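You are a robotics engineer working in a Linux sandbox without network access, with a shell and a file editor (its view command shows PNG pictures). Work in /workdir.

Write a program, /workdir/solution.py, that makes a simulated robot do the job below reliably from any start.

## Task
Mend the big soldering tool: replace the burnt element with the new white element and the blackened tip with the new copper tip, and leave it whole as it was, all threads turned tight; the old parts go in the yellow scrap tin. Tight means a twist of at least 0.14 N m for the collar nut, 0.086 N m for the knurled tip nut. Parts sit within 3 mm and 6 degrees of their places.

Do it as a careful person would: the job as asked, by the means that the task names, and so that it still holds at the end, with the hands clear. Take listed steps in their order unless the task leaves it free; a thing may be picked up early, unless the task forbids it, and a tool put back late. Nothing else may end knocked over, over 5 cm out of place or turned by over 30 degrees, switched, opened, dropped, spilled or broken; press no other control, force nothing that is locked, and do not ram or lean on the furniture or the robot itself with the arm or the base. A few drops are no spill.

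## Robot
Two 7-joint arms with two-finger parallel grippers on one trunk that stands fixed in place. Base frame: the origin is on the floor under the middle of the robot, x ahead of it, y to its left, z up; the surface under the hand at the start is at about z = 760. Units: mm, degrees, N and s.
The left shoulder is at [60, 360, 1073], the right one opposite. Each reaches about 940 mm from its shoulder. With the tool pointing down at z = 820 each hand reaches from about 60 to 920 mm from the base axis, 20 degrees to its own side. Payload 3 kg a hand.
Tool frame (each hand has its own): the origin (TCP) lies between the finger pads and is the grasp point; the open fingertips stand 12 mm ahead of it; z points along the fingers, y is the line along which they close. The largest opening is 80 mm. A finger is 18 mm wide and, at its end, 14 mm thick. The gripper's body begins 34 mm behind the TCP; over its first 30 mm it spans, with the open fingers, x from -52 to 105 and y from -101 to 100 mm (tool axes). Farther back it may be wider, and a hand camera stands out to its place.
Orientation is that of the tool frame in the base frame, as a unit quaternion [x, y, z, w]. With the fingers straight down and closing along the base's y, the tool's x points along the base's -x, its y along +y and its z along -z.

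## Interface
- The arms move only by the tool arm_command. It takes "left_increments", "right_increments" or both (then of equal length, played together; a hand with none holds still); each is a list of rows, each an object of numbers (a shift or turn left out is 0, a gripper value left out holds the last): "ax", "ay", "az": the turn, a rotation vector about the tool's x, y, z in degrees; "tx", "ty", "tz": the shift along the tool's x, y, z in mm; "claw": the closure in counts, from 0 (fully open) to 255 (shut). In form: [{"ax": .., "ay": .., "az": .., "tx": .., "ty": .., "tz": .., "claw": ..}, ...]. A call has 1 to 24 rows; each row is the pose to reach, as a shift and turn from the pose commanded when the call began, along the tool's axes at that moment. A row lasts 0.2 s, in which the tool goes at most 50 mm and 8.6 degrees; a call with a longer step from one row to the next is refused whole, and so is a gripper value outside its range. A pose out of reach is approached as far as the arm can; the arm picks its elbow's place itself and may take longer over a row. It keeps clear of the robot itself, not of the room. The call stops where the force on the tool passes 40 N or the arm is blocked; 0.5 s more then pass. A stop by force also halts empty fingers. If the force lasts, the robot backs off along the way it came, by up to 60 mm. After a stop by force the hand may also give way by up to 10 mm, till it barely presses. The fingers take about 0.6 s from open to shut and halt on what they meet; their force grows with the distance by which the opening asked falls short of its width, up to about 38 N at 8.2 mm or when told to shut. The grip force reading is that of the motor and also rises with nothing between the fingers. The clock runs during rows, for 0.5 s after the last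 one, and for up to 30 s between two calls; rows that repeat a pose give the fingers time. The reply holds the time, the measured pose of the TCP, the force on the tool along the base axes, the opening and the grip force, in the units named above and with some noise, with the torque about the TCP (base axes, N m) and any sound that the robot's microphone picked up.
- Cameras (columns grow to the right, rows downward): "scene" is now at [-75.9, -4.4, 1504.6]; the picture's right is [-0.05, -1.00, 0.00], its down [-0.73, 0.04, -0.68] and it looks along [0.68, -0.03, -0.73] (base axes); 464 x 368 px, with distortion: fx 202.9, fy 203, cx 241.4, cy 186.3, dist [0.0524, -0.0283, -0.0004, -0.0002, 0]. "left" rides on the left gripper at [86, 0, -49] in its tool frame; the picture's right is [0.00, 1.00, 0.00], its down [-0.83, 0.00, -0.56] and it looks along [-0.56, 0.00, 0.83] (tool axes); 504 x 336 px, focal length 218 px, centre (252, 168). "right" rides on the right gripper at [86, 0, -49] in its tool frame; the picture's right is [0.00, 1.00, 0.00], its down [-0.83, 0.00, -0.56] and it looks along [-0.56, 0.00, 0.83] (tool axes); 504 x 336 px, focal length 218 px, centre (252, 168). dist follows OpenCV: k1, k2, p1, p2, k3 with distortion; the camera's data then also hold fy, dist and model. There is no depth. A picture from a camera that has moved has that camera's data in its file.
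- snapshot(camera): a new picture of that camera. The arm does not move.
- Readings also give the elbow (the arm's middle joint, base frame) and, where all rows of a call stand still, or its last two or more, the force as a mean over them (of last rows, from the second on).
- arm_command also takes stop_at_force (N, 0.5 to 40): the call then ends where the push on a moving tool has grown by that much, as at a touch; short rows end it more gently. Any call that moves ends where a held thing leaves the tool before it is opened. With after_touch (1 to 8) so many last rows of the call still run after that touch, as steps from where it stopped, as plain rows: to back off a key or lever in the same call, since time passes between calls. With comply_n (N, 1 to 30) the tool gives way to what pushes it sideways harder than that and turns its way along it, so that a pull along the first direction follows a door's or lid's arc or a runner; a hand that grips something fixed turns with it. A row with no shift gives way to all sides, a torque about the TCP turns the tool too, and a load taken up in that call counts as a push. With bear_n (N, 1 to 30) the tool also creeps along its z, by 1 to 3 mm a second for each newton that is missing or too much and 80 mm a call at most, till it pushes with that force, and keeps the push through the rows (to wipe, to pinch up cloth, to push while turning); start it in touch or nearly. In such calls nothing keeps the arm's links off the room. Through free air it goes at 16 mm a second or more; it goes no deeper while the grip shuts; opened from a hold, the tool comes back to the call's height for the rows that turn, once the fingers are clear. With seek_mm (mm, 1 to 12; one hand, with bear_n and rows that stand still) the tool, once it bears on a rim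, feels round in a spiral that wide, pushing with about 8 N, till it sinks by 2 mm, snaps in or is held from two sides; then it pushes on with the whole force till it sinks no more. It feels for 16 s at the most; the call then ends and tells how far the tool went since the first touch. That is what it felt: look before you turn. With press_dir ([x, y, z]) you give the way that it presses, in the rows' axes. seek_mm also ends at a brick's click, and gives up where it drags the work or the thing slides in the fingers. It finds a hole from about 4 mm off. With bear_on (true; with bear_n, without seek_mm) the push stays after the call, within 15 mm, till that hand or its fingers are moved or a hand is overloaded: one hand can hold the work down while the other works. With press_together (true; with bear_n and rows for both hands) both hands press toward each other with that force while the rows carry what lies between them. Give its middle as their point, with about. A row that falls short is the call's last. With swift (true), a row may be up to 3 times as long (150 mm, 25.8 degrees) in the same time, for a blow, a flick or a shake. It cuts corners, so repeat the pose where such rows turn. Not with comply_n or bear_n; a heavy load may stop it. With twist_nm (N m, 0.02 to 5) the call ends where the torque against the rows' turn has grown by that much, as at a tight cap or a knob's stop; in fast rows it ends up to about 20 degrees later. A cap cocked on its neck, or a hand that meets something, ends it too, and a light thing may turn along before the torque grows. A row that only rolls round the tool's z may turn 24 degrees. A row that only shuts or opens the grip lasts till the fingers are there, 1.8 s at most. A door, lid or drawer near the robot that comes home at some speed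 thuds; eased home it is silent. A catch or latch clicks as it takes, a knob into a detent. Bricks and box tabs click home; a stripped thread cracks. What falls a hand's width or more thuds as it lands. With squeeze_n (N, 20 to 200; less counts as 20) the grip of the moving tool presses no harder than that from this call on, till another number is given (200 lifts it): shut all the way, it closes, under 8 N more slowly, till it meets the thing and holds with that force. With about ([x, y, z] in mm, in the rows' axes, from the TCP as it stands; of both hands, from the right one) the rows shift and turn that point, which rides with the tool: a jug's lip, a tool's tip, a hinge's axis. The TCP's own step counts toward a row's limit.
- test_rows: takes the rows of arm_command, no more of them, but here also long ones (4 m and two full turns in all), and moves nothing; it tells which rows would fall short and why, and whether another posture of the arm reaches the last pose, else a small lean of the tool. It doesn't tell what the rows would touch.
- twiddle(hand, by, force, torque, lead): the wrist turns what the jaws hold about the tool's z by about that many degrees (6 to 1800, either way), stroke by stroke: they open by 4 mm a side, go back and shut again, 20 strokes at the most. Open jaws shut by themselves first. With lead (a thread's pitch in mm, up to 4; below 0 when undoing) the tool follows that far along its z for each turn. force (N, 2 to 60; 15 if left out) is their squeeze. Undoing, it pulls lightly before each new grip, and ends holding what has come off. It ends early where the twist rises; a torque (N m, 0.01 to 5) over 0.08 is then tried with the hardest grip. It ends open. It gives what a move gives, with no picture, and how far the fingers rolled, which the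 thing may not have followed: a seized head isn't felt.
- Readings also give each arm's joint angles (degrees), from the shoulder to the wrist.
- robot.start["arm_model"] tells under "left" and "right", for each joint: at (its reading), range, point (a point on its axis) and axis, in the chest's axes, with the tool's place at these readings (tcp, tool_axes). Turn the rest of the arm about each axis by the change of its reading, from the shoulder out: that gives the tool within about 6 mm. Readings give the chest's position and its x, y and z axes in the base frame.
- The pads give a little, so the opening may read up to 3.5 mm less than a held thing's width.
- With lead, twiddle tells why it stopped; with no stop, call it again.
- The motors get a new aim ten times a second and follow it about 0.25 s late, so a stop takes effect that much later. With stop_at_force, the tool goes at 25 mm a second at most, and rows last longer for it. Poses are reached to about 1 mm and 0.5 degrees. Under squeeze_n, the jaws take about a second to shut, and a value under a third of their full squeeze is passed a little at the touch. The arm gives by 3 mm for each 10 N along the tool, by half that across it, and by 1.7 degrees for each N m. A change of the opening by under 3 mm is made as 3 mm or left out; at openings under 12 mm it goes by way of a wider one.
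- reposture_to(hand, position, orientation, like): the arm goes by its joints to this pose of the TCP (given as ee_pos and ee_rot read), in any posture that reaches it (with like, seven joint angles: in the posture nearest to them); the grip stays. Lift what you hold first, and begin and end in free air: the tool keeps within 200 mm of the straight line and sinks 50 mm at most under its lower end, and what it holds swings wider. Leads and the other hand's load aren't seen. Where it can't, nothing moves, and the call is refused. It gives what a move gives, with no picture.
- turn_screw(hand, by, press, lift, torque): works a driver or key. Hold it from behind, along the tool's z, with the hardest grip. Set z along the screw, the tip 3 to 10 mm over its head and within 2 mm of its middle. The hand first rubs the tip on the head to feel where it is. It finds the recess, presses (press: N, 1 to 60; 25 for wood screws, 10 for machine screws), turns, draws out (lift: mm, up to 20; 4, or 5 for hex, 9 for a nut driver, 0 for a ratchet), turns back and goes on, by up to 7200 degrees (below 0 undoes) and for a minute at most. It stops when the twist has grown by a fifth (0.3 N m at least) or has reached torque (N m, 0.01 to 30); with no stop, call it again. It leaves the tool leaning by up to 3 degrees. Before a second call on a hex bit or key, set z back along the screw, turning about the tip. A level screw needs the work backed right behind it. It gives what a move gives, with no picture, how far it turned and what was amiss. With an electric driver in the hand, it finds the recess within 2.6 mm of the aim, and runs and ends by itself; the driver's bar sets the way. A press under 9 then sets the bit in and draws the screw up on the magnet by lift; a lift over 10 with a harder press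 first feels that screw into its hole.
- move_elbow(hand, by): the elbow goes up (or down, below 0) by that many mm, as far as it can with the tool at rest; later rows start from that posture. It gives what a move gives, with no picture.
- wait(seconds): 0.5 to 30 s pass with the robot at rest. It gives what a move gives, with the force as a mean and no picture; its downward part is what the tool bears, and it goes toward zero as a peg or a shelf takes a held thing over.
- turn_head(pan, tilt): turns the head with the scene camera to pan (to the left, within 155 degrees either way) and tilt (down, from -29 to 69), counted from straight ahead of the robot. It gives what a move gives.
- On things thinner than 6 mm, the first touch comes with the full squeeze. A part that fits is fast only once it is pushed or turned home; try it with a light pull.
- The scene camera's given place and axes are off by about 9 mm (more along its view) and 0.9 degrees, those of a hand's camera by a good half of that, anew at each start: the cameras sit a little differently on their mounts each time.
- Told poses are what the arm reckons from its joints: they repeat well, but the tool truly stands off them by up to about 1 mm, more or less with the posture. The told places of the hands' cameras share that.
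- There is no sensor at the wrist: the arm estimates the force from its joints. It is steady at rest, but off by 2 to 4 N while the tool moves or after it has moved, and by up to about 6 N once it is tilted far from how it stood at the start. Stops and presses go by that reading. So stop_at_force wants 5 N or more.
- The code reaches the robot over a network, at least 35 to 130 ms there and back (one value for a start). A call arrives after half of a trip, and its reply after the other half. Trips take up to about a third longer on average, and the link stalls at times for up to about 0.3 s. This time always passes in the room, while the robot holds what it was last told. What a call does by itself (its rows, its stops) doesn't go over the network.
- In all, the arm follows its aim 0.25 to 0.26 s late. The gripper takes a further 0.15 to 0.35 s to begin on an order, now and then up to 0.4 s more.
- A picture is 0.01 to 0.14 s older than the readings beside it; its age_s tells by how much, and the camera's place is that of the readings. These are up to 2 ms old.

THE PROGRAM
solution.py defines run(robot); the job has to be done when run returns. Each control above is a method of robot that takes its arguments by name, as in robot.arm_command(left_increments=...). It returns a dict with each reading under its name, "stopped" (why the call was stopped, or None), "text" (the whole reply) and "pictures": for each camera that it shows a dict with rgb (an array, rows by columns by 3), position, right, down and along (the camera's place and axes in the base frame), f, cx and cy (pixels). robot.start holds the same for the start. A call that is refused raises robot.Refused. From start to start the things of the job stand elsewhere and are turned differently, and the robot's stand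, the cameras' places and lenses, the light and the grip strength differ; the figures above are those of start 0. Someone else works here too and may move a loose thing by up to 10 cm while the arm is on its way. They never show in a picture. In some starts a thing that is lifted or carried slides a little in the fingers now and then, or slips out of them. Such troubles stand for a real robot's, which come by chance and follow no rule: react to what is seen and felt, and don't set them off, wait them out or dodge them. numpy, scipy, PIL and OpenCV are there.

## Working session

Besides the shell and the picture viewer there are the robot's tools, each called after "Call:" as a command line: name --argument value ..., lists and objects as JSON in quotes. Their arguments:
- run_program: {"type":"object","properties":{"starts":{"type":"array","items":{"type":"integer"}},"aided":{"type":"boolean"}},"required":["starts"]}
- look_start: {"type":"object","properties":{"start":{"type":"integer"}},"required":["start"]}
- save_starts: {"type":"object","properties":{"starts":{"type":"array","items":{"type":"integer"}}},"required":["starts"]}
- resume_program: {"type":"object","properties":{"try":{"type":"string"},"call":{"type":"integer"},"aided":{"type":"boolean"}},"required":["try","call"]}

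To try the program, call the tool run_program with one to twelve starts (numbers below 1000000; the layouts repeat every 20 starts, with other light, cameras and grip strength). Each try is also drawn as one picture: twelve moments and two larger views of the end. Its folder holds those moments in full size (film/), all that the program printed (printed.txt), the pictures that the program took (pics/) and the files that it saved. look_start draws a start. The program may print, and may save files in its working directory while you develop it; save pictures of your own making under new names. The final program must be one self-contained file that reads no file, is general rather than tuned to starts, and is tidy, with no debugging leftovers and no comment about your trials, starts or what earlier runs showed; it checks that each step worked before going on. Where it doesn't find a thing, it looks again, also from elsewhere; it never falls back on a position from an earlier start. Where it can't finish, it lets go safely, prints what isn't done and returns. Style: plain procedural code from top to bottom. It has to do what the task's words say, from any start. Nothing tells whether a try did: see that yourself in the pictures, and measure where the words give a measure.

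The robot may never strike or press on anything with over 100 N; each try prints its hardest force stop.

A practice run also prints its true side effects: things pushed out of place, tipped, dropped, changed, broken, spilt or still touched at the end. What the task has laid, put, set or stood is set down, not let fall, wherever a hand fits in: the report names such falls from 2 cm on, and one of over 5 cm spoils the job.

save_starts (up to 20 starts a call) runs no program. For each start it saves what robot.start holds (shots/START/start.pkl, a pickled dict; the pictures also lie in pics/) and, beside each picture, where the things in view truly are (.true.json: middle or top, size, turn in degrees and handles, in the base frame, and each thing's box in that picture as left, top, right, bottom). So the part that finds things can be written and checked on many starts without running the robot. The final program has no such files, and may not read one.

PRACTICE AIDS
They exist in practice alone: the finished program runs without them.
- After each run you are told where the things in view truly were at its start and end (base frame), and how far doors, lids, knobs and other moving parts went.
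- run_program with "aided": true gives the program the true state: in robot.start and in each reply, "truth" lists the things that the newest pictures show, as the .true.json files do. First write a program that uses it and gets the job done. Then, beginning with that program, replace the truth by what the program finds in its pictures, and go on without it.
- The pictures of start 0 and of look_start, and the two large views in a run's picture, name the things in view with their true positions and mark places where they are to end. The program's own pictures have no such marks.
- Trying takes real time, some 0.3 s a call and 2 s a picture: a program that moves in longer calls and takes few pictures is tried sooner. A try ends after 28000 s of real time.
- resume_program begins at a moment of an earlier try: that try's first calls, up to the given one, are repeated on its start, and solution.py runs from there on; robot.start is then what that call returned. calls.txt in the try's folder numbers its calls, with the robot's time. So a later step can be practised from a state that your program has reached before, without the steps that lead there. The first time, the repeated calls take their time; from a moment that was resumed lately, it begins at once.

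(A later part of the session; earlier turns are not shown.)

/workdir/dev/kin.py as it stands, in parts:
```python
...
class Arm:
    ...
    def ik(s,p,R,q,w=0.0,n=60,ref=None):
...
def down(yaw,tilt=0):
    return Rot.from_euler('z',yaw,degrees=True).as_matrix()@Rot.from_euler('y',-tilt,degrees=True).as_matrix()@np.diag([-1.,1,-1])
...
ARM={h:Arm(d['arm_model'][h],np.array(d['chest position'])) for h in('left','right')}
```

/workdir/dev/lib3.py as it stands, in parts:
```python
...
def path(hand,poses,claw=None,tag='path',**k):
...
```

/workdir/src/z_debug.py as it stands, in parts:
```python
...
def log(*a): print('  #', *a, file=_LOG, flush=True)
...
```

```bash
cd /workdir; cat src/z_debug.py dev/build.sh dev/exp.sh; grep -n "STEP" runs/040_start87/log.txt; ls runs/040_start87
```

```text
np.set_printoptions(precision=1, suppress=True, linewidth=250)
import sys as _sys, time as _time, pickle as _pickle
_LOG = open('log.txt', 'w'); _D = {'n': 0}; _T = {}; _PK = open('views.pk', 'wb')
_NM = {'tip nut':'knurled tip nut','sleeve':'tip sleeve','old tip':'blackened tip','barrel':'steel barrel','spacer':'ceramic spacer','old element':'burnt element','new element':'white element','new tip':'copper tip','collar':'collar nut','head':'steel barrel'}
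def log(*a): print('  #', *a, file=_LOG, flush=True)
def _out(*a): print(*a, file=_LOG, flush=True)
def dbg_truth(r):
    t = r.get('truth', []); t = t['things'] if isinstance(t, dict) else t; o = []
    for x in t:
        n = x['name']
        if 'size' in x and 'centre' in x and 'dispenser' not in n:
            _T[n] = dict(x, n=_D['n'])
            s = '%s:%d,%d,%d-%d/%d/%d' % (n.split()[-1] if 'element' not in n and n[-3:] not in ('tip','nut') else n.split()[0], *x['centre'][:2], *x['foot_top_z'], x['yaw'], x['tilt'])
            if _D.get(n) != s: o.append(s)
            _D[n] = s
    if o: _out('      T', ' '.join(o))
def dbg_true(name, foot):
    x = _T.get(_NM[name])
    if not x: return ''
    return 'true%s %s yaw %d tilt %d' % ('' if x['n'] == _D['n'] else '(old)', np.r_[x['centre'][:2], x['foot_top_z'][0]] - foot, x['yaw'], x['tilt'])
def dbg_held(tag):
    x = _T.get(_NM[S['holding']])
    if not x: return log('HELD', S['holding'], tag, S['held foot'])
    log('HELD', S['holding'], tag, S['held foot'], 'true-est' + ('' if x['n'] == _D['n'] else '(old)'), S['rot'].T @ (np.r_[x['centre'][:2], x['foot_top_z'][0]] - held_foot()), 'tilt', x['tilt'])
def _who():
    fr = _sys._getframe(2); names = []
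    while fr and len(names) < 3:
        if fr.f_code.co_name not in ('send', 'follow', 'move', 'go', '<listcomp>', '<lambda>', 'photo'): names.append(fr.f_code.co_name)
        if fr.f_code.co_name == 'run': break
        fr = fr.f_back
    return '<'.join(names)
def dbg_move(rows, options):
    r = S['reply']; _D['n'] += 1
    f = lambda v: ','.join('%g' % round(x, 2) for x in v)
    _out(_D['n'], _who(), 'p', f(S['pos']), 'y%.0f t%.0f' % (S['yaw'], S['tilt']), 'e', f(np.round(S['pos'] - S['aim'], 1)), 'er', f(np.round(Rotation.from_matrix(S['rot'] @ S['aim_rot'].T).as_rotvec(degrees=True), 1)),
        'F', f(r['right_ft_force']), 'M', f(r['right_moment']), 'w', S['width'], 'g', r['right_finger_force'], 'J', f(np.round(r['right_joint angles'])), *['%s=%s' % kv for kv in options.items()])
    for l in r['text'].split('\n'):
        if not l.startswith(('t:', 'left_', 'right_', 'chest', 'head', 'pictures', 'left joints', 'right joints', 'truth', 'stops so far')): _out('     |', l[:110])
    dbg_truth(r)
def dbg_snap(reply, cam):
    _D['n'] += 1; who = _who(); _out(_D['n'], 'snap', cam, who); dbg_truth(reply)
    p = dict(reply['pictures'][cam]); p['png'] = cv2.imencode('.png', p.pop('rgb'))[1]
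    _pickle.dump(dict(p, n=_D['n'], cam=cam, who=who, S={k: v for k, v in S.items() if k not in ('robot', 'reply')}, truth=dict(_T)), _PK); _PK.flush()
def dbg_end():
    pass
def dbg_begin():
    pass
#!/bin/bash
cd /workdir
if [ "$1" = final ]; then cat src/[a-y]_*.py | grep -v '#DBG' > solution.py; else cat src/[a-y]_*.py src/z_debug.py > solution.py; fi
python3 -m py_compile solution.py && rm -rf __pycache__ && wc -l solution.py
#!/bin/bash
cd /workdir; cat src/[a-y]_*.py src/z_debug.py $1 > solution.py; python3 -m py_compile solution.py && rm -rf __pycache__
1:  # STEP find the tool and the parts
38:  # STEP undo the tip nut
137:  # STEP take off the tip nut
179:  # STEP take off the sleeve
220:  # STEP scrap the blackened tip
262:  # STEP undo the collar nut
354:  # STEP lift off barrel, shield and collar
405:  # STEP take off the spacer
calls.txt
film
film.png
log.txt
pics
printed.txt
solution.py
views.pk
```

```bash
cd /workdir; sed -n 405,470p runs/040_start87/log.txt | cut -c1-260; cat runs/040_start87/printed.txt
```

```text
  # STEP take off the spacer
273 rest<straighten_arm<take p 496,-271.6,1159.9 y-10 t0 e -2,1,-0.1 er -0.4,-0.1,-0.1 F -1.1,-0.3,-1 M -0.29,-0.19,0.06 w 28.6 g 0.0 J 41,-23,-25,127,-10,74,30
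274 rest<straighten_arm<take p 447.8,-418.1,1220.6 y0 t0 e -2.2,1.9,0.6 er 0,-0.2,0.5 F -0.7,0.4,-1.1 M -0.12,-0.31,0.2 w 28.6 g 0.0 J 36,-38,-32,126,-19,87,10
275 straighten_arm<take<transfer p 447.8,-418,1220.5 y0 t0 e -2.2,2,0.5 er 0.1,-0.3,0.3 F -1.1,0.9,1.2 M -0.4,-0.36,0.14 w 28.6 g 0.2 J -3,-30,-5,126,-2,83,-7 reposture=1
276 over_tool<take<transfer p 564.1,-140.8,1220.2 y0 t0 e -0.4,0.8,-0.3 er -0,0,-0 F -0.6,-0.3,-0.9 M -0.25,-0.16,0.19 w 43.9 g 0.0 J 8,-2,15,99,0,83,23
277 over_tool<take<transfer p 564.3,-141.2,1219.4 y-10 t0 e -0.2,0.4,-1.1 er 0,0.2,0.2 F 0,0.3,-2.1 M -0.14,-0.04,0.18 w 43.9 g 0.1 J 8,-2,15,99,1,83,33
278 settle<take<transfer p 562.9,-141.1,905.9 y-10 t0 e -1.6,0.5,-0.2 er 0,0.1,0.3 F -0.2,0.3,-0.2 M -0.12,0.04,0.17 w 43.9 g 0.1 J 9,14,14,127,-5,39,37
279 settle<take<transfer p 564.7,-142.7,905 y-10 t0 e 0.2,-1.1,-1.1 er 0.1,0.1,-0.3 F -0.7,1.2,0.4 M -0.5,-0.43,0.37 w 43.9 g 0.1 J 9,14,14,127,-5,39,37
280 settle<take<transfer p 565,-141.3,906.7 y-10 t0 e 0.5,0.3,0.6 er -0.3,0,0.3 F -0.9,0.9,0.5 M -0.28,-0.13,0.18 w 43.9 g 0.0 J 9,14,14,127,-6,40,37
281 settle<take<transfer p 564.7,-142,906.3 y-10 t0 e 0.2,-0.4,0.2 er 0.1,0.1,-0.3 F -0.8,1.7,0.4 M -0.31,-0.23,0.06 w 43.9 g 0.0 J 9,14,14,127,-5,39,37
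282 take<transfer<run p 564.6,-142.2,884 y-10 t0 e 0.1,-0.6,-0.1 er 0.1,0.1,-0.3 F -0.1,0.6,0.7 M -0.35,-0.13,0.14 w 43.9 g 0.0 J 10,17,14,127,-6,36,38 stop_at_force=8
283 jaws<take<transfer p 564.6,-141.8,883.8 y-10 t0 e 0.1,-0.2,-0.3 er 0.1,0.1,-0.3 F -0.3,0.5,0.7 M -0.31,-0.2,0.1 w 27.5 g 33.0 J 10,17,14,127,-6,36,38
      T spacer:566,-142,860-876/-119/0
  # HELD spacer grip [ 0.1  0.  23.2] true-est [-1.5  0.   0.6] tilt 0
284 take<transfer<run p 564.2,-141.7,890.2 y-10 t0 e -0.3,-0.1,0.1 er 0.1,0.1,-0.3 F -1.2,0.3,-1.7 M -0.14,-0.18,0.03 w 27.5 g 33.3 J 10,16,14,127,-6,37,38 stop_at_force=30
      T spacer:565,-142,866-882/-119/0
285 take<transfer<run p 564.6,-141.5,922.7 y-10 t0 e 0.1,0.1,0.6 er 0.1,0.1,-0.3 F -1,-1.2,-2.9 M 0.25,-0.27,0 w 27.5 g 33.3 J 9,12,14,127,-4,41,37 stop_at_force=30
      T spacer:566,-142,899-915/-119/0
286 take<transfer<run p 563.5,-142.6,1035.3 y-10 t0 e -1,-1,-0.3 er 0.1,-0,-0.3 F 0,0.1,-2.5 M -0.11,-0.19,0.06 w 27.5 g 33.2 J 8,2,15,121,-1,56,34
      T spacer:565,-143,1011-1027/-119/0
287 park<transfer<run p 454.3,-131.8,1035 y-10 t0 e -0.6,-0.7,-0.6 er 0.1,-0.1,-0.3 F 1.4,-1,-1 M 0.04,-0.03,0 w 17.7 g 0.0 J 12,-14,18,139,5,54,36
      T spacer:456,-131,989-1007/-121/4
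288 look<check_hold<park p 454.2,-131.8,1035.2 y-10 t0 e 0,0,0 er 0,0,0 F 1,-1.1,-1 M 0.05,-0.1,0.19 w 1.0 g 0.0 J 12,-14,18,139,5,54,36
     | heard: thud
     | stopped in row 1 (right hand): the held thing left the tool; the commanded pose is now the measured one
      T spacer:414,-232,757-796/88/140
  # DROPPED spacer [ 454.2 -131.8 1035.2] true [ -40.2 -100.2 -278.2] yaw 88 tilt 140
289 jaws<transfer<run p 454.3,-131.7,1035.3 y-10 t0 e 0.1,0.1,0.1 er 0,0,0 F 1,-1.2,-1 M 0.04,-0.11,0.2 w 43.9 g 0.0 J 12,-14,18,139,5,54,36
      T spacer:455,-227,754-794/-33/90
290 find_again<take<transfer p 454.3,-131.4,1036 y80 t0 e 0.1,0.3,0.4 er 0.2,0.1,0.3 F -1,-0.5,-0.5 M -0.17,-0.28,0.13 w 43.9 g 0.1 J 22,-13,8,139,2,54,-52
291 look<find_again<take p 453.8,-132.5,906 y80 t0 e -0.4,-0.8,0.4 er 0.3,0.2,0 F 0.3,1.4,0.2 M -0.26,-0.1,0.15 w 43.9 g 0.1 J 21,1,9,146,0,34,-50
292 snap right look<find_again<take
  # HIGH spacer [-2.8 -1.7  0. ] 0.04 905.595984899979 80.06674714015433 -9.933252859845666
293 rise<search<find_again p 453.6,-132,1036.6 y80 t0 e -0.6,-0.3,1 er 0.3,0.2,0 F -0.5,0.9,-1.4 M -0.26,-0.15,-0.04 w 43.9 g 0.1 J 22,-14,8,139,3,54,-52
294 look<search<find_again p 454.4,-131.6,1035.6 y-37 t0 e 0.2,0.1,0 er 0.1,0.2,-0.1 F -0.4,-0.8,-1.5 M -0.11,-0.13,0.02 w 43.9 g 0.0 J 9,-14,21,139,6,55,62
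295 snap right look<search<find_again
296 look<search<find_again p 454.3,-131.4,1036 y53 t0 e 0.1,0.3,0.4 er -0.2,0.1,0.3 F -0.8,0.6,-2.2 M -0.18,-0.18,0.13 w 43.9 g 0.1 J 19,-14,11,139,3,55,-26
297 snap right look<search<find_again
298 look<search<find_again p 454.2,-131.6,1035.6 y143 t0 e -0,0.1,0 er -0.3,0.2,-0.1 F -1.1,-0.2,-0.9 M 0.05,-0.31,0.19 w 43.9 g 0.0 J 28,-13,2,139,0,55,-114
299 snap right look<search<find_again
  # SEARCH spacer [ 525.7 -154.6  760.1] 0.10
300 look<search<find_again p 454,-131.6,1035.7 y-7 t0 e -0.2,0.1,0.1 er -0.1,0.2,-0.1 F -0.5,1,-1.1 M -0.19,-0.13,0.21 w 43.9 g 0.0 J 12,-14,17,139,5,55,33
301 look<search<find_again p 454,-131.5,1035.6 y-37 t0 e -0.2,0.2,0 er 0.1,0.2,-0 F 0.7,-1.4,-0.6 M -0.01,0.01,0.1 w 43.9 g 0.1 J 9,-14,20,139,6,55,62
302 snap right look<search<find_again
303 look<search<find_again p 454,-131.4,1036.1 y53 t0 e -0.2,0.3,0.5 er -0.2,0.2,-0.2 F -2,-0.4,-0.9 M -0.19,-0.27,-0.01 w 43.9 g 0.1 J 19,-14,11,139,3,55,-26
304 snap right look<search<find_again
305 look<search<find_again p 454,-131.6,1036 y143 t0 e -0.2,0.1,0.4 er 0,0.1,-0 F -0.6,-1.5,0.8 M 0,-0.18,0.01 w 43.9 g 0.1 J 28,-13,2,139,1,54,-114
306 snap right look<search<find_again
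  # SEARCH spacer [ 453.8 -226.5  761.2] 0.17
307 look<search<find_again p 545.8,-140.2,1035.7 y-7 t0 e -0.3,-0.2,0.1 er -0.1,0,-0.2 F -0.4,-0.8,-1.5 M -0.11,-0.18,0.04 w 43.9 g 0.0 J 17,-0,8,124,-0,56,31
308 look<search<find_again p 564.6,-141.6,1035.9 y-37 t0 e 0.1,0,0.3 er -0.2,0.2,0.1 F -0.9,-1.4,-1.3 M 0.09,-0.04,0.19 w 43.9 g 0.1 J 17,2,7,121,-0,57,60
309 snap right look<search<find_again
310 look<search<find_again p 564.6,-141.4,1036 y53 t0 e 0.1,0.2,0.4 er -0.1,0.1,-0.1 F -1.7,-0.2,-0.2 M -0.23,-0.38,-0.07 w 43.9 g 0.0 J 15,2,9,121,-1,57,-29
311 snap right look<search<find_again
312 look<search<find_again p 564.5,-141.2,1035.7 y143 t0 e 0,0.4,0.1 er -0.2,-0.2,0.1 F 0.1,0.5,-0.2 M -0.25,-0.19,0.21 w 43.9 g 0.1 J 13,2,11,121,-1,57,-120
313 snap right look<search<find_again
  # SEARCH spacer [713.1 -35.5 760.9] 0.26
314 find_again<take<transfer p 713.5,-35.4,1035.2 y80 t0 e 0.4,0.1,-0.4 er -0.1,0.2,-0.3 F -1.4,0.6,-0.4 M -0.29,-0.34,0.02 w 43.9 g 0.0 J 23,36,5,72,-3,73,-52
315 look<find_again<take p 712.6,-35,872.2 y80 t0 e -0.5,0.5,-0.4 er -0.2,0,-0 F -0.7,0.7,-0.3 M -0.22,-0.29,0.09 w 43.9 g 0.1 J 24,45,4,81,-3,54,-52
316 snap right look<find_again<take
  # HIGH spacer [ 0.2 -0.4  0.5] 0.27 872.595984899979 80.06674714015433 -9.933252859845666
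317 find_again<take<transfer p 713.4,-35.9,872.5 y-10 t0 e 0.3,-0.4,-0.1 er 0.1,0.2,-0.3 F -0.4,-1.7,-2.2 M 0.02,-0.14,-0.03 w 43.9 g 0.1 J 35,46,-11,81,10,55,31
318 look<find_again<take p 713.1,-36,812.7 y-10 t0 e -0.2,-0.1,-0.2 er 0,0.2,-0.1 F -0.5,0.7,-1 M -0.2,-0.19,0.26 w 43.9 g 0.0 J 34,51,-10,80,11,50,31
319 snap right look<find_again<take
  # CLOSE spacer [713.4 -35.4 760.8] [ 0.3  0.1 -0.1] 0.25 true(old) [-258.4 -191.6   -6.8] yaw -33 tilt 90
320 settle<take<transfer p 712.7,-35.5,805.7 y-10 t0 e -0.7,-0.1,-0.4 er 0,0.2,-0.1 F -0.6,0.1,0.5 M -0.13,0.02,-0.1 w 43.9 g 0.0 J 34,52,-10,80,11,49,31
Stopped because the spacer could not be moved. Not done: take off the spacer; scrap the burnt element; fit the white element; push the element home; put back the spacer; put back barrel, shield and collar; fit the copper tip; put back the sleeve; put back the tip nut; tighten the tip nut; tighten the collar nut; take the hand clear.
```

```bash
cd /workdir; cat dev/slides.py; grep -l "DROPPED" runs/*/log.txt; grep -H "DROPPED" runs/*/log.txt | cut -c1-200; echo; grep -H "left the tool" runs/*/log.txt | cut -c1-160 | head -30
```

```text
import sys,re,glob,numpy as np
for d in sorted(sum([glob.glob('/workdir/runs/%s_*'%a) for a in sys.argv[1:]],[])):
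    base=None;out=[];gs=[]
    for l in open(d+'/log.txt'):
        m=re.match(r'  # HELD (.*?) (grip|look|down|again|pushed).*true-est \[(.*?)\] tilt (\d+)',l)
        if m:
            v=np.array(m[3].split(),float)
            if m[2]=='grip': base=v
            elif base is not None and (np.abs(v-base).max()>1.7 or int(m[4])>2): out.append('%s %s %s t%s'%(m[1],m[2],np.round(v-base,1),m[4]))
        m=re.search(r'jaws<take.* w ([\d.]+) g ([\d.]+)',l)
        if m: gs.append(m[2])
    print(d[-11:],' '.join(gs)); print('    ','; '.join(out))
runs/025_start45/log.txt
runs/040_start87/log.txt
runs/025_start45/log.txt:  # DROPPED new element [622.1  15.3 856.4] true [ -0.1  -1.3 -86.4] yaw 22 tilt 0
runs/040_start87/log.txt:  # DROPPED spacer [ 454.2 -131.8 1035.2] true [ -40.2 -100.2 -278.2] yaw 88 tilt 140

runs/021_start0/log.txt:     | stopped in row 1 (right hand): the held thing left the tool; the commanded pose is now the measured one
runs/021_start1/log.txt:     | stopped in row 4 (right hand): the held thing left the tool; the commanded pose is now the measured one
runs/021_start1/log.txt:     | stopped in row 4 (right hand): the held thing left the tool; the commanded pose is now the measured one
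runs/025_start45/log.txt:     | stopped in row 1 (right hand): the held thing left the tool; the commanded pose is now the measured one
runs/025_start45/log.txt:  # GIVEUP a move was stopped: stopped in row 1 (right hand): the held thing left the tool; the commanded pose is now the measured one
runs/040_start87/log.txt:     | stopped in row 1 (right hand): the held thing left the tool; the commanded pose is now the measured one
```

```bash
cd /workdir; cat > dev/slides2.py <<'E'
"""For each carry in the logs: change of the true height of the part in the hand."""
import re, glob, sys
NM = {'tip nut':'knurled','sleeve':'sleeve','old tip':'blackened','barrel':'barrel','spacer':'spacer','old element':'burnt','new element':'white','new tip':'copper','head':'barrel'}
n=0; runs=0
for f in sorted(glob.glob('runs/0[2-9]*/log.txt')):
    L=open(f).read().split('\n'); held=None; got=False
    for i,l in enumerate(L):
        m=re.match(r'  # HELD (.*?) (grip|look|down|again).*?\[(.*?)\] true-est(\(old\))? \[(.*?)\] tilt (\d+)',l)
        if not m: continue
        got=True
        name=m[1]; hf=[float(x) for x in m[3].split()]; d=[float(x) for x in m[5].split()]
        if m[4]: continue
        z=hf[2]+d[2]; x=hf[0]+d[0]
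        if m[2]=='grip': held=(name,z,x); n+=1; continue
        if held and held[0]==name and (abs(z-held[1])>2.0 or abs(x-held[2])>2 or int(m[6])>3):
            print(f.split('/')[1], name, m[2], 'dz %.1f dx %.1f tilt %s'%(z-held[1], x-held[2], m[6]))
            held=(name,z,x)
    runs+=got
print(n,'carries',runs,'runs')
E
python3 dev/slides2.py
```

```text
024_start22 new element look dz -3.0 dx 7.4 tilt 15
024_start22 new element down dz -1.0 dx 0.7 tilt 15
034_start45 sleeve look dz 8.2 dx 0.2 tilt 2
357 carries 30 runs
```

```bash
cd /workdir; grep -n "HELD sleeve" runs/034_start45/log.txt | cut -c1-150; n=$(grep -n "HELD sleeve grip" runs/034_start45/log.txt | head -1 | cut -d: -f1); sed -n "$((n-2)),$((n+22))p" runs/034_start45/log.txt | cut -c1-200; echo; grep -h "CAUGHT" runs/03[46]*/log.txt runs/040*/log.txt | sort | awk '{$NF=""; print}' | uniq -c
```

```text
237:  # HELD sleeve grip [-0.1 -0.  15.7] true-est [-0.3 -0.5 -1.1] tilt 0
250:  # HELD sleeve look [-0.1 -0.  15.7] true-est [-0.1 -0.2  7.1] tilt 2
264:  # HELD sleeve down 7.6 [-0.1 -0.  15.7] true-est [0.6 0.2 6.5] tilt 1
786:  # HELD sleeve grip [ 0.9  0.  16.5] true-est [ 0.2 -0.3 -1.1] tilt 0
799:  # HELD sleeve look [ 0.9  0.  16.5] true-est [-0.7  0.4 -0.8] tilt 0
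819:  # HELD sleeve down -0.4 [ 0.9  0.  16.5] true-est [-0.4  0.7 -1.4] tilt 0
173 jaws<take<transfer p 530.8,-34.4,954.6 y-10 t0 e 0,0.1,-0.3 er -0.1,0.4,-0.1 F -1,0.3,-1.3 M -0.02,-0.08,0.03 w 10.5 g 21.9
      T sleeve:531,-35,940-958/55/0
  # HELD sleeve grip [-0.1 -0.  15.7] true-est [-0.3 -0.5 -1.1] tilt 0
174 take<transfer<run p 530.7,-34.5,960.8 y-10 t0 e -0.1,0,-0.1 er -0.1,0.4,-0.1 F -1,2.2,-2.4 M -0.2,-0.15,-0.04 w 10.5 g 22.4 stop_at_force=15
      T sleeve:531,-35,946-964/55/0
175 take<transfer<run p 531,-34.7,994.4 y-10 t0 e 0.2,-0.2,-0.5 er -0.1,0.4,-0.1 F -1.6,-1.1,-2.1 M 0.22,-0.34,-0.07 w 10.5 g 21.7 stop_at_force=15
      T sleeve:531,-35,972-990/58/2
176 take<transfer<run p 531,-34.5,1034.1 y-10 t0 e 0.2,0,0.2 er -0.1,0.4,-0.1 F -0.6,0.8,-0.9 M -0.1,-0.03,0.02 w 10.5 g 22.0
      T sleeve:530,-34,1011-1030/58/2
177 park<transfer<run p 435.5,-96.1,1033.6 y-10 t0 e -0.1,-1.1,-0.3 er -0.1,0.4,-0.1 F 0.1,-0.5,-1.5 M 0,-0.1,-0.13 w 10.5 g 22.0
      T sleeve:435,-96,1011-1029/58/2
178 look<check_hold<park p 436,-95.7,1033.8 y-10 t0 e 0.4,-0.7,-0.1 er -0.1,0.4,-0.1 F -0.1,-0.4,-1.8 M 0,-0.1,-0.13 w 10.5 g 22.0
      T sleeve:436,-96,1011-1030/58/2
179 snap right look<check_hold<park
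  # HOLD sleeve 7.2 0.17
  # HELD sleeve look [-0.1 -0.  15.7] true-est [-0.1 -0.2  7.1] tilt 2
180 lower<park<transfer p 436,-95.7,1033.8 y-10 t0 e 0.5,-0.7,-0.1 er -0.1,0.4,-0.1 F -0.1,-0.9,-1.6 M 0.04,-0.11,-0.14 w 10.5 g 21.7
181 lower<park<transfer p 434.4,-95.9,795.1 y-10 t0 e -1.1,-0.9,0.5 er -0.1,0.4,-0.1 F 0,0,1.2 M 0.07,-0.09,0.07 w 10.5 g 22.1
      T sleeve:434,-96,772-791/58/2
182 settle<lower<park p 436.3,-95.3,782.6 y-10 t0 e 0.8,-0.3,0 er -0,-0.1,0.3 F -2.2,0,-0.4 M 0.04,-0.2,-0.01 w 10.5 g 22.0
      T sleeve:436,-95,760-778/58/1
183 settle<lower<park p 435.5,-94.3,782.5 y-10 t0 e 0,0.7,-0.1 er -0,-0.1,-0.1 F -1.5,0.1,-1.9 M 0.03,-0.18,-0.01 w 10.5 g 22.6
      T sleeve:435,-94,760-778/58/1
184 settle<lower<park p 435.3,-95.4,782.3 y-10 t0 e -0.2,-0.4,-0.3 er -0,-0.1,-0.1 F -1.3,0.1,-1.9 M 0.03,-0.19,0.04 w 10.5 g 22.2
      T sleeve:435,-95,760-778/58/1

      2 # CAUGHT barrel 
      1 # CAUGHT new element 
      6 # CAUGHT spacer 
      7 # CAUGHT tip nut 
```

```bash
cd /workdir; for r in 021_start0 021_start1 025_start45; do echo == $r; n=$(grep -n "left the tool" runs/$r/log.txt | head -1 | cut -d: -f1); sed -n "$((n-12)),$((n+4))p" runs/$r/log.txt | cut -c1-190; done
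```

```text
== 021_start0
   INHAND knurled_tip_nut lift [-0.7  0.2 11.9] tilt 0 w 19.3
93 carry<put<job p 431.6,-190.1,1015.4 y-10 t0 e -0,0.4,0.4 er -0.3,0.1,0.1 F -0.2,-0.3,-0.3 M 0.01,0.07,0.08 w 19.3 g 38.0
      T knurled_tip_nut:432,-190,995-1012/26/0
   INHAND knurled_tip_nut carry [-0.4  0.2 12.4] tilt 0 w 19.3
94 carry<put<job p 431.1,-190,803.2 y-10 t0 e -0.5,0.5,0.6 er -0.3,0.1,-0.2 F -0.2,-0.1,-0.5 M 0,0.11,0.01 w 19.3 g 38.1
      T knurled_tip_nut:432,-190,782-799/25/0
   INHAND knurled_tip_nut carry [-0.9  0.2 12.2] tilt 0 w 19.3
95 put<job<run p 431.4,-190.4,794.8 y-10 t0 e -0.2,0.1,0.2 er 0.1,0.1,0.2 F 0.7,-0.4,0.3 M 0.15,0.08,-0.05 w 19.3 g 0.0 stop_at_force=6
      T knurled_tip_nut:430,-189,760-781/24/8
96 snap right 
      T knurled_tip_nut:431,-189,760-778/25/1
97 put<job<run p 432.3,-190.8,793.8 y-10 t-0 e 0,0,0 er 0,0,0 F -0.1,-0.7,-0.3 M 0.03,-0.07,-0.03 w 0.0 g 26.9 stop_at_force=6
     | stopped in row 1 (right hand): the held thing left the tool; the commanded pose is now the measured one
      T knurled_tip_nut:431,-189,760-777/24/0
   INHAND knurled_tip_nut caught [ 1.5  1.5 25.8] tilt 0 w 0.0
   CAUGHT knurled tip nut dz 13.2
98 snap right caught
== 021_start1
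217 leave<job<run p 545.9,-89.1,935.7 y160 t45 e 1.6,-0.1,0.2 er -0,0.1,-0.3 F -3.2,1.6,1.7 M -0.34,-0.4,-0.22 w 58.0 g 0.0
218 leave<job<run p 545.1,-89,1010.4 y160 t45 e 0.8,-0,0.4 er -0.1,-0.1,-0.3 F -2.6,2.8,2 M -0.27,-0.4,-0.1 w 58.0 g 0.0
219 leave<job<run p 496.4,-71.2,1029.5 y160 t0 e 1.4,-0.2,-0.5 er 0.2,0.1,-0.2 F -1,-0.7,0.3 M 0.08,-0.15,0 w 58.0 g 0.1
220 grab<pick<job p 496.1,-71.4,1017.2 y12 t0 e 1.1,-0.4,0.2 er 0.2,0.3,-0.2 F -0.4,1.1,1.5 M -0.08,0.1,0.11 w 29.9 g 0.0
221 grab<pick<job p 496.1,-71.5,1015.1 y-10 t0 e 1.1,-0.5,0.1 er 0.1,0.1,-0.4 F -1.7,-0.8,1.2 M 0.03,-0.05,0.01 w 29.9 g 0.0
222 grab<pick<job p 496.2,-71.6,974.2 y-10 t0 e 1.2,-0.6,0.2 er 0.1,0.1,-0.2 F -0.5,0.7,1.1 M -0.04,0,0.03 w 29.9 g 0.0
223 snap right 
224 grab<pick<job p 495,-70.2,933.5 y-10 t0 e 0,0.8,-0.5 er 0.1,0.1,-0.1 F -1.5,0.1,2 M 0.01,-0.06,0.04 w 29.9 g 0.0 stop_at_force=8
225 jaws<grab<pick p 495.1,-70.2,933.4 y-10 t0 e 0.1,0.8,-0.6 er 0.1,0.1,-0.1 F -1.4,0.3,1.9 M 0.02,-0.07,0.05 w 13.0 g 41.4
      T steel_barrel:495,-70,876-938/-113/1 vented_heat_shield:496,-71,878-910/-112/1
   INHAND steel_barrel grip [ 0.1  0.1 26.4] tilt 1 w 13.0
226 lift<pick<job p 494.4,-70.8,1001.9 y-10 t-0 e 0,0,0 er 0,0,0 F -1.9,0.4,1.8 M -0.16,-0.26,-0.11 w 0.0 g 31.0
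     | stopped in row 4 (right hand): the held thing left the tool; the commanded pose is now the measured one
      T steel_barrel:495,-71,876-938/-131/0 vented_heat_shield:495,-72,878-910/-122/0 collar_nut:495,-71,858-890/59/0
227 snap right 
   INHAND steel_barrel lift [-0.7 -0.5 94.9] tilt 0 w 0.0
   SLIP steel barrel {'name': 'steel barrel', 'centre': [495.0, -71.0, 907.0], 'size': [30.0, 28.0, 62.0], 'yaw': -131.0, 'tilt': 0, 'foot_top_z': [876.0, 938.0]}
== 025_start45
372 settle<take<transfer p 622.4,14.5,838.4 y65 t0 e -0.4,-0.4,-0.1 er 0.3,0.2,-0.2 F -0.9,-0.1,-1.1 M 0.06,-0.18,-0.06 w 24.5 g 0.1
373 settle<take<transfer p 623.4,14.8,838.6 y65 t0 e 0.6,-0.1,0.1 er -0.2,0.1,0.3 F -2.3,-0.5,-0.5 M -0.06,-0.35,-0.05 w 24.5 g 0.1
374 settle<take<transfer p 622.4,15,838.3 y65 t0 e -0.4,0.1,-0.2 er -0.2,-0.3,-0.1 F -2.7,-0.7,-1.4 M 0.05,-0.43,0.12 w 24.5 g 0.1
375 take<transfer<run p 622,15,816.5 y65 t0 e -0.8,0.1,-0 er -0.2,-0.3,-0.1 F 0.7,-0.4,-1.1 M 0.11,0.11,0.03 w 24.5 g 0.1 stop_at_force=8
376 jaws<take<transfer p 622.1,14.8,816.6 y65 t0 e -0.7,-0.1,0.1 er -0.2,-0.3,-0.1 F 0.7,-0.4,-1.2 M 0.12,0.1,0.04 w 8.4 g 21.8
  # HELD new element grip [-0.5 -0.  55.1] true-est [1.2 0.1 1.5] tilt 0
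377 take<transfer<run p 622.2,15.5,822.3 y65 t0 e -0.6,0.6,-0.2 er -0.2,-0.3,-0.1 F -0.9,0.1,-1 M -0.14,-0.15,-0.02 w 8.4 g 22.4 stop_at_force=38
      T white:622,15,766-832/45/0
378 take<transfer<run p 622.1,15.3,856.4 y65 t0 e -0.7,0.4,-0.1 er -0.2,-0.3,-0.1 F -1.7,-0.7,-1.4 M 0.02,-0.15,-0.09 w 1.4 g 0.1 stop_at_force=38
      T white:622,14,770-837/22/0
  # DROPPED new element [622.1  15.3 856.4] true [ -0.1  -1.3 -86.4] yaw 22 tilt 0
379 rise<transfer<run p 621.8,15.7,861.8 y65 t-0 e 0,0,0 er 0,0,0 F -1.3,-1.2,-0.8 M 0.11,-0.13,-0.01 w 0.0 g 15.7
     | stopped in row 1 (right hand): the held thing left the tool; the commanded pose is now the measured one
      T white:623,13,760-827/27/3
  # GIVEUP a move was stopped: stopped in row 1 (right hand): the held thing left the tool; the commanded pose is now the measured one
380 jaws<release<let_go p 621.9,15.1,861.2 y65 t-0 e 0.1,-0.6,-0.6 er 0,0,-0.1 F -0.5,-1.6,-0.5 M 0.12,-0.11,0.03 w 16.1 g 0.0
      T white:622,14,760-826/27/0
```

```bash
cd /workdir; cat dev/kin.py; cat dev/k3.py | head -40; cat dev/lib.py; cat dev/layouts.py | head -30
```

```text
import numpy as np,pickle,math
from scipy.spatial.transform import Rotation as Rot
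np.set_printoptions(precision=1,suppress=True,linewidth=200)
def rod(a,t):
    K=np.array([[0,-a[2],a[1]],[a[2],0,-a[0]],[-a[1],a[0],0]]);return np.eye(3)+math.sin(t)*K+(1-math.cos(t))*K@K
class Arm:
    def __init__(s,m,chest):
        s.at=np.array(m['at']);s.rng=np.array(m['range']);s.pt=np.array(m['point'])+chest;s.ax=np.array(m['axis']);s.ax/=np.linalg.norm(s.ax,axis=1)[:,None]
        s.tcp=np.array(m['tcp'])+chest;s.R=np.array(m['tool_axes']).T
    def fk(s,q):
        R=np.eye(3);t=np.zeros(3);P=[];A=[]
        for i in range(7):
            P.append(R@s.pt[i]+t);A.append(R@s.ax[i])
            Q=rod(s.ax[i],math.radians(q[i]-s.at[i]));t=R@(s.pt[i]-Q@s.pt[i])+t;R=R@Q
        return R@s.tcp+t,R@s.R,np.array(P),np.array(A)
    def ik(s,p,R,q,w=0.0,n=60,ref=None):
        q=np.array(q,float);mid=s.rng.mean(1);half=(s.rng[:,1]-s.rng[:,0])/2
        for it in range(n):
            x,X,P,A=s.fk(q)
            e=np.r_[(p-x)/300,Rot.from_matrix(R@X.T).as_rotvec()]
            J=np.vstack([np.cross(A,x-P).T/300,A.T])
            Ji=J.T@np.linalg.inv(J@J.T+1e-3*np.eye(6))
            g=-w*((q-mid)/half)**5 if ref is None else -w*np.radians(q-ref)
            d=Ji@e+(np.eye(7)-Ji@J)@g*(it<n-8)
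            d*=min(1,.4/max(1e-9,np.abs(d).max()))
            q=np.clip(q+np.degrees(d),s.rng[:,0],s.rng[:,1])
        return q,np.linalg.norm(e)
def down(yaw,tilt=0):
    return Rot.from_euler('z',yaw,degrees=True).as_matrix()@Rot.from_euler('y',-tilt,degrees=True).as_matrix()@np.diag([-1.,1,-1])
d=pickle.load(open('/workdir/shots/2/start.pkl','rb'))
ARM={h:Arm(d['arm_model'][h],np.array(d['chest position'])) for h in('left','right')}
import sys; sys.path.insert(0,'dev')
from kin import *
A=ARM['right']
for T,u in (((450,-50),0),((450,-150),0),((636,-141),-45),((530,-35),-45),((530,-177),-45)):
    phi=math.degrees(math.atan2(T[1]+360,T[0]-60))
    print(T,u,'phi',round(phi))
    for name,off,tilt in (('camup75',180,-75),('camdn70',0,70)):
        q=A.at.copy()
        p=np.array([*T,1020.]); y0=phi-90
        for y in np.linspace(0,y0+off,12): q,e=A.ik(p,down(y),q,w=.1,ref=A.at)
        for t in np.linspace(0,tilt,8): q,e=A.ik(p,down(y0+off,t),q,w=.1,ref=A.at)
        for z in np.linspace(1020,872,5): p[2]=z; q,e=A.ik(p,down(y0+off,tilt),q,w=.1,ref=A.at)
        q0=q.copy(); rows=[]
        for d in (-30,30):
            q=q0.copy()
            for k in range(0 if d<0 else 1,3):
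                y=y0+d*k
                for s in np.linspace(-.75,0,4): q,e=A.ik(p,down(y+d*s*(k>0)+off,tilt),q,w=.05)
                P=A.fk(q)[2]; U=np.array([math.cos(math.radians(u)),math.sin(math.radians(u)),0])
                rows.append((y,'   %s rel u %4d rel phi %4d'%(name,y-u,y-phi),q.round(),'%.3f'%e,'elbow',P[3].round(),'wrist u,z',round((P[5]-p)@U),round(P[5][2])))
        for r in sorted(rows,key=lambda r:r[0]): print(*r[1:])
import sys,re,os,time
sys.path.insert(0,'/workdir/dev')
from vload import views as calviews,STARTS,mont,runpic,pickle,glob,json
for _f in sorted(glob.glob('/workdir/src/[a-c]_*.py')): exec(open(_f).read())
np.set_printoptions(precision=2,suppress=True,linewidth=200)
def runviews(run):
    "hand pictures of an aided run with the truth at that time"
    T={};out=[];pend=None
    for l in open(f'/workdir/runs/{run}/log.txt'):
        if l.startswith('      T '):
            for m in re.finditer(r'(\S+):(-?\d+),(-?\d+),(-?\d+)-(-?\d+)/(-?\d+)/(-?\d+)',l): T[m[1]]=tuple(map(int,m.groups()[1:]))
            if pend is not None: pend['truth']=dict(T)
            pend=None
        elif ' snap right' in l: pend=dict(truth=dict(T),last=last); out.append(pend)
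        elif re.match(r'\d+ \S+ p ',l): last=l.strip(); pend=None
    ns=sorted(int(os.path.basename(f)[:3]) for f in glob.glob(f'/workdir/runs/{run}/pics/*_right.png'))[1:]
    return [dict(runpic(run,n),n=n,**o) for n,o in zip(ns,out)]
def draw(view,shape,foot,axis=UP,k=5,half=45,col=(255,0,0)):
    pts,_=outline(shape,foot,axis,view['eye']); q=project(view,pts); c=np.round((q.min(0)+q.max(0))/2).astype(int)
    im=cv2.copyMakeBorder(view['rgb'],200,200,200,200,0)[c[1]+200-half:c[1]+200+half,c[0]+200-half:c[0]+200+half]
    im=cv2.resize(im,None,fx=k,fy=k,interpolation=cv2.INTER_CUBIC)
    for p in q: cv2.circle(im,tuple(np.round((p-c+half+.5)*k-.5).astype(int).tolist()),1,col,-1)
    return im[::-1,::-1].copy()
import json,glob,numpy as np,math
for s in range(14):
    T={}
    for f in glob.glob(f'/workdir/shots/{s}/pics/*.true.json'):
        j=json.load(open(f)); j=j['things'] if isinstance(j,dict) else j
        for x in j: T[x['name']]=x
    c=np.array(T['collar nut']['centre'][:2]); lf=T['soldering tool leaflet']
    u=0 if s in(2,8,12) else -45
    U=np.array([math.cos(math.radians(u)),math.sin(math.radians(u))]);V=np.array([-U[1],U[0]])
    f=lambda n:(lambda d:(round(d@U),round(d@V)))(np.array(T[n]['centre'][:2])-c) if n in T else None
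    t=T.get('yellow scrap tin',{})
    print(s,c,u,'tin',f('yellow scrap tin'),t.get('yaw',0)-u,t.get('size'),'el',f('white element'),'leaf',f('soldering tool leaflet'), 'radial %.0f'%math.degrees(math.atan2(c[1]+360,c[0]-60)))
```

```bash
cd /workdir; python3 dev/layouts.py; cat > dev/k4.py <<'E'
import sys; sys.path.insert(0,'dev')
from kin import *
A=ARM['right']; print(A.rng)
sh=np.array([60,-360,1073.])
for T,u in (((450,-50),0),((450,-150),0),((636,-141),-45),((530,-35),-45),((530,-177),-45),((495,-71),-45)):
    phi=math.degrees(math.atan2(T[1]+360,T[0]-60))
    U=np.array([math.cos(math.radians(u)),math.sin(math.radians(u))]);V=np.array([-U[1],U[0]])
    print(T,u,'phi',round(phi))
    for nm,xy,z,yaws in (('tool',np.array(T),880,[u+35]),('spot',np.array(T)-85*U-70*V,780,range(u+35-120,u+35+150,30))):
        for y in yaws:
            q=np.array([0,-25,0,125,0,80,0.]); 
            p=np.array([*T,1035.])
            for yy in np.linspace(0,u+35,6): q,e=A.ik(p,down(yy),q,w=.02)
            for t in np.linspace(0,-36,4): q,e=A.ik(p,down(u+35,t),q,w=.02)
            for s in np.linspace(0,1,8): q,e=A.ik(p+(np.array([*xy,1035])-p)*s,down(u+35+(y-u-35)*s,-36),q,w=.02)
            q1,e1=q.copy(),e
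            for zz in np.linspace(1035,z,6): q,e=A.ik(np.array([*xy,zz]),down(y,-36),q,w=.02)
            w=np.array([*xy,z])-265*down(y,-36)[:,2]
            print('  ',nm,'rel u %4d rel phi %4d'%(y-u,y-phi),q1.round(),'%.3f'%e1,q.round(),'%.3f'%e,'wrist %d'%np.linalg.norm(w-sh))
E
python3 dev/k4.py
```

```text
0 [ 566. -141.] -45 tin None 45 None el (30, 100) leaf (204, -28) radial 23
1 [495. -71.] -45 tin None 45 None el (30, 100) leaf (204, -27) radial 34
2 [450. -50.] 0 tin (-41, 193) -96.0 [120.0, 75.0, 22.0] el (30, 100) leaf (204, -27) radial 38
3 [ 636. -141.] -45 tin (-68, 160) -90.0 [120.0, 75.0, 22.0] el (30, 100) leaf (204, -28) radial 21
4 [ 601. -106.] -45 tin (-58, 141) 196.0 [120.0, 75.0, 22.0] el (30, 100) leaf (204, -27) radial 25
5 [530. -35.] -45 tin None 45 None el (30, 100) leaf (204, -28) radial 35
6 [495. -71.] -45 tin None 45 None el (30, 100) leaf (195, -30) radial 34
7 [ 566. -142.] -45 tin (-69, 161) -90.0 [120.0, 75.0, 22.0] el (30, 100) leaf (204, -27) radial 23
8 [ 450. -150.] 0 tin (-29, 210) 89.0 [120.0, 75.0, 22.0] el (30, 100) leaf (204, -27) radial 28
9 [495. -71.] -45 tin (-68, 160) -90.0 [120.0, 75.0, 22.0] el (30, 100) leaf (204, -27) radial 34
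10 [530. -35.] -45 tin (-66, 115) 221.0 [120.0, 75.0, 22.0] el (30, 100) leaf (204, -28) radial 35
11 [ 530. -177.] -45 tin None 45 None el (30, 100) leaf (204, -27) radial 21
12 [450. -50.] 0 tin None 0 None el (30, 100) leaf (204, -27) radial 38
13 [566. -71.] -45 tin None 45 None el (30, 100) leaf (204, -27) radial 30
[[-164.  164.]
 [ -99.   99.]
 [-164.  164.]
 [   6.  174.]
 [-164.  164.]
 [ -33.  179.]
 [-209.  119.]]
(450, -50) 0 phi 38
   tool rel u   35 rel phi   -3 [ 14.  18.  27. 100.  -4.  99.   8.] 0.000 [ 16.  30.  24. 108.  -9.  81.  10.] 0.000 wrist 654
   spot rel u  -85 rel phi -123 [  2. -34.  25. 158.  60.  58.  72.] 0.000 [ -2.  20.  34. 150.  98.  22.  19.] 0.000 wrist 338
   spot rel u  -55 rel phi  -93 [  3. -22.  20. 148.  45.  71.  53.] 0.000 [  3.  20.  25. 148.  58.  33.  28.] 0.000 wrist 417
   spot rel u  -25 rel phi  -63 [  4. -12.  20. 137.  30.  82.  36.] 0.000 [  7.  23.  21. 141.  29.  44.  27.] 0.000 wrist 485
   spot rel u    5 rel phi  -33 [  7.  -5.  23. 128.  16.  90.  19.] 0.000 [ 10.  26.  21. 134.   8.  54.  20.] 0.000 wrist 531
   spot rel u   35 rel phi   -3 [ 10.  -2.  27. 125.   2.  93.   1.] 0.000 [ 13.  28.  23. 131. -11.  60.  11.] 0.000 wrist 549
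   spot rel u   65 rel phi   26 [ 13.  -5.  31. 127. -10.  91. -19.] 0.000 [ 16.  28.  26. 132. -28.  61.   0.] 0.000 wrist 537
   spot rel u   95 rel phi   56 [ 16. -12.  33. 135. -20.  81. -40.] 0.000 [ 17.  26.  29. 137. -47.  58. -10.] 0.000 wrist 497
   spot rel u  125 rel phi   86 [ 20. -22.  31. 147. -26.  64. -63.] 0.000 [ 15.  23.  32. 144. -70.  52. -18.] 0.000 wrist 433
   spot rel u  155 rel phi  116 [ 25. -32.  24. 159. -32.  44. -86.] 0.000 [  7.  21.  37. 151. -97.  45. -23.] 0.000 wrist 355
(450, -150) 0 phi 28
   tool rel u   35 rel phi    6 [ 12.   7.  18. 113.  -5.  96.  -3.] 0.000 [ 13.  21.  17. 121.  -8.  76.   1.] 0.000 wrist 598
   spot rel u  -85 rel phi -113 [ -5. -38.  13. 162.  49.  66.  65.] 0.000 [ -7.  14.  22. 157.  86.  30.  17.] 0.000 wrist 328
   spot rel u  -55 rel phi  -83 [ -1. -26.   9. 151.  36.  77.  46.] 0.000 [ -0.  16.  14. 153.  52.  39.  20.] 0.000 wrist 402
   spot rel u  -25 rel phi  -53 [  3. -17.   9. 142.  23.  86.  28.] 0.000 [  4.  19.  12. 147.  26.  47.  17.] 0.000 wrist 459
   spot rel u    5 rel phi  -23 [  7. -12.  12. 136.  10.  92.  10.] 0.000 [  7.  21.  12. 142.   6.  52.  10.] 0.000 wrist 491
   spot rel u   35 rel phi    6 [ 11. -12.  16. 135.  -2.  92.  -9.] 0.000 [ 11.  21.  15. 141. -13.  55.   2.] 0.000 wrist 495
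   spot rel u   65 rel phi   36 [ 15. -16.  19. 140. -14.  86. -28.] 0.000 [ 14.  20.  17. 144. -32.  53.  -6.] 0.000 wrist 471
   spot rel u   95 rel phi   66 [ 20. -24.  20. 149. -23.  75. -49.] 0.000 [ 14.  18.  19. 150. -54.  48. -13.] 0.000 wrist 422
   spot rel u  125 rel phi   96 [ 25. -35.  16. 160. -31.  60. -70.] 0.000 [ 13.  15.  20. 156. -81.  42. -16.] 0.000 wrist 352
   spot rel u  155 rel phi  126 [ 31. -46.   5. 171. -41.  43. -93.] 0.000 [  13.   12.   16.  160. -114.   35.  -16.] 0.000 wrist 274
(636, -141) -45 phi 21
   tool rel u   35 rel phi  -30 [  7.  38.  12.  69.  10. 106.  29.] 0.000 [ 9. 46. 10. 78.  9. 89. 25.] 0.000 wrist 754
   spot rel u  -85 rel phi -150 [  5. -11.  23. 145.  58.  20. 108.] 0.000 [ 17.  29.  11. 128. 134.  13.  23.] 0.000 wrist 390
   spot rel u  -55 rel phi -120 [  7.  -8.  13. 138.  52.  42.  82.] 0.000 [  7.  29.  17. 131.  86.  23.  39.] 0.000 wrist 452
   spot rel u  -25 rel phi  -90 [  5.  -0.  10. 127.  41.  63.  63.] 0.000 [  8.  31.  11. 126.  54.  39.  40.] 0.000 wrist 532
   spot rel u    5 rel phi  -60 [  5.   9.  11. 113.  28.  81.  46.] 0.000 [  8.  35.  10. 116.  30.  54.  34.] 0.000 wrist 604
   spot rel u   35 rel phi  -30 [  7.  17.  14. 101.  14.  94.  28.] 0.000 [ 10.  40.  12. 107.  11.  66.  23.] 0.000 wrist 656
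   spot rel u   65 rel phi    0 [ 10.  21.  18.  95.  -1. 101.   9.] 0.000 [ 12.  43.  15. 101.  -7.  73.  10.] 0.000 wrist 679
   spot rel u   95 rel phi   29 [ 12.  20.  22.  97. -16. 100. -13.] 0.000 [ 14.  42.  17. 103. -24.  74.  -5.] 0.000 wrist 669
   spot rel u  125 rel phi   59 [ 12.  14.  25. 107. -29.  90. -34.] 0.000 [ 15.  39.  20. 110. -41.  68. -18.] 0.000 wrist 629
   spot rel u  155 rel phi   89 [ 10.   4.  28. 121. -38.  72. -55.] 0.000 [ 14.  34.  21. 120. -60.  57. -29.] 0.000 wrist 564
(530, -35) -45 phi 35
   tool rel u   35 rel phi  -44 [10. 25. 20. 91. 14. 94. 38.] 0.000 [13. 36. 17. 98. 13. 77. 34.] 0.000 wrist 691
   spot rel u  -85 rel phi -164 [-10. -27.  59. 149.  74.  22. 118.] 0.000 [-69. -48. 123. 139. 139.  35.  71.] 0.000 wrist 347
   spot rel u  -55 rel phi -134 [  9. -17.  32. 147.  63.  34.  91.] 0.000 [ 13.  29.  29. 133. 118.  12.  20.] 0.000 wrist 387
   spot rel u  -25 rel phi -104 [  9. -10.  24. 138.  51.  54.  71.] 0.000 [ 11.  29.  27. 135.  68.  24.  40.] 0.000 wrist 461
   spot rel u    5 rel phi  -74 [  9.  -0.  22. 126.  36.  71.  54.] 0.000 [ 13.  31.  21. 128.  38.  41.  40.] 0.000 wrist 540
   spot rel u   35 rel phi  -44 [ 10.   9.  24. 114.  21.  86.  38.] 0.000 [ 16.  35.  20. 118.  16.  56.  33.] 0.000 wrist 604
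   spot rel u   65 rel phi  -14 [ 13.  15.  28. 104.   6.  96.  21.] 0.000 [ 18.  40.  22. 110.  -3.  67.  22.] 0.000 wrist 643
   spot rel u   95 rel phi   15 [ 16.  18.  32. 102. -10.  99.   1.] 0.000 [ 21.  41.  25. 107. -20.  73.   8.] 0.000 wrist 652
   spot rel u  125 rel phi   45 [ 17.  14.  36. 107. -23.  95. -20.] 0.000 [ 22.  40.  28. 111. -37.  72.  -6.] 0.000 wrist 628
   spot rel u  155 rel phi   75 [ 15.   6.  40. 119. -33.  82. -42.] 0.000 [ 22.  37.  31. 120. -55.  65. -19.] 0.000 wrist 576
(530, -177) -45 phi 21
   tool rel u   35 rel phi  -31 [  4.  15.  12. 103.  12.  95.  24.] 0.000 [  5.  27.  11. 110.  11.  76.  21.] 0.000 wrist 642
   spot rel u  -85 rel phi -151 [ -5. -38.  35. 163.  72.  33. 103.] 0.000 [ -0.  21.  25. 146. 153.  18.  -1.] 0.000 wrist 281
   spot rel u  -55 rel phi -121 [ -1. -30.  20. 157.  59.  49.  78.] 0.000 [ -2.  20.  26. 147. 104.  22.  20.] 0.000 wrist 344
   spot rel u  -25 rel phi  -91 [  1. -19.  13. 147.  45.  66.  59.] 0.000 [  2.  21.  18. 145.  64.  33.  28.] 0.000 wrist 423
   spot rel u    5 rel phi  -61 [  3. -10.  12. 135.  31.  79.  42.] 0.000 [  5.  24.  14. 138.  36.  45.  27.] 0.000 wrist 495
   spot rel u   35 rel phi  -31 [  5.  -2.  15. 126.  17.  89.  24.] 0.000 [  7.  27.  14. 131.  14.  55.  20.] 0.000 wrist 545
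   spot rel u   65 rel phi   -1 [  8.   1.  18. 121.   3.  94.   6.] 0.000 [ 10.  29.  16. 127.  -4.  61.  10.] 0.000 wrist 569
   spot rel u   95 rel phi   28 [ 11.   0.  22. 122. -10.  92. -14.] 0.000 [ 13.  29.  19. 127. -22.  62.  -1.] 0.000 wrist 562
   spot rel u  125 rel phi   58 [ 13.  -6.  25. 130. -21.  84. -35.] 0.000 [ 15.  27.  21. 133. -40.  58. -11.] 0.000 wrist 526
   spot rel u  155 rel phi   88 [ 15. -15.  26. 141. -29.  69. -56.] 0.000 [ 14.  24.  23. 140. -62.  51. -20.] 0.000 wrist 464
(495, -71) -45 phi 34
   tool rel u   35 rel phi  -43 [  7.  16.  21. 103.  16.  91.  34.] 0.000 [ 10.  28.  18. 110.  13.  73.  31.] 0.000 wrist 644
   spot rel u  -85 rel phi -163 [ -3. -37.  52. 158.  77.  27. 117.] 0.000 [-65. -44. 122. 147. 144.  36.  64.] 0.000 wrist 299
   spot rel u  -55 rel phi -133 [  5. -28.  34. 154.  68.  41.  88.] 0.000 [  7.  25.  33. 140. 125.  14.  11.] 0.000 wrist 341
   spot rel u  -25 rel phi -103 [  6. -19.  25. 146.  54.  58.  67.] 0.000 [  6.  25.  30. 143.  74.  24.  32.] 0.000 wrist 415
   spot rel u    5 rel phi  -73 [  6.  -9.  23. 135.  39.  73.  50.] 0.000 [  9.  26.  23. 137.  41.  38.  35.] 0.000 wrist 493
   spot rel u   35 rel phi  -43 [  8.   0.  24. 124.  23.  85.  34.] 0.000 [ 12.  30.  22. 128.  17.  51.  30.] 0.000 wrist 556
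   spot rel u   65 rel phi  -13 [ 11.   6.  28. 116.   8.  93.  17.] 0.000 [ 15.  34.  23. 121.  -2.  62.  20.] 0.000 wrist 594
   spot rel u   95 rel phi   16 [ 14.   8.  32. 114.  -6.  96.  -2.] 0.000 [ 18.  35.  26. 119. -19.  67.   8.] 0.000 wrist 602
   spot rel u  125 rel phi   46 [ 16.   4.  36. 119. -19.  91. -23.] 0.000 [ 20.  34.  28. 122. -36.  66.  -4.] 0.000 wrist 579
   spot rel u  155 rel phi   76 [ 16.  -5.  38. 129. -27.  78. -45.] 0.000 [ 20.  31.  31. 130. -55.  61. -16.] 0.000 wrist 528
```

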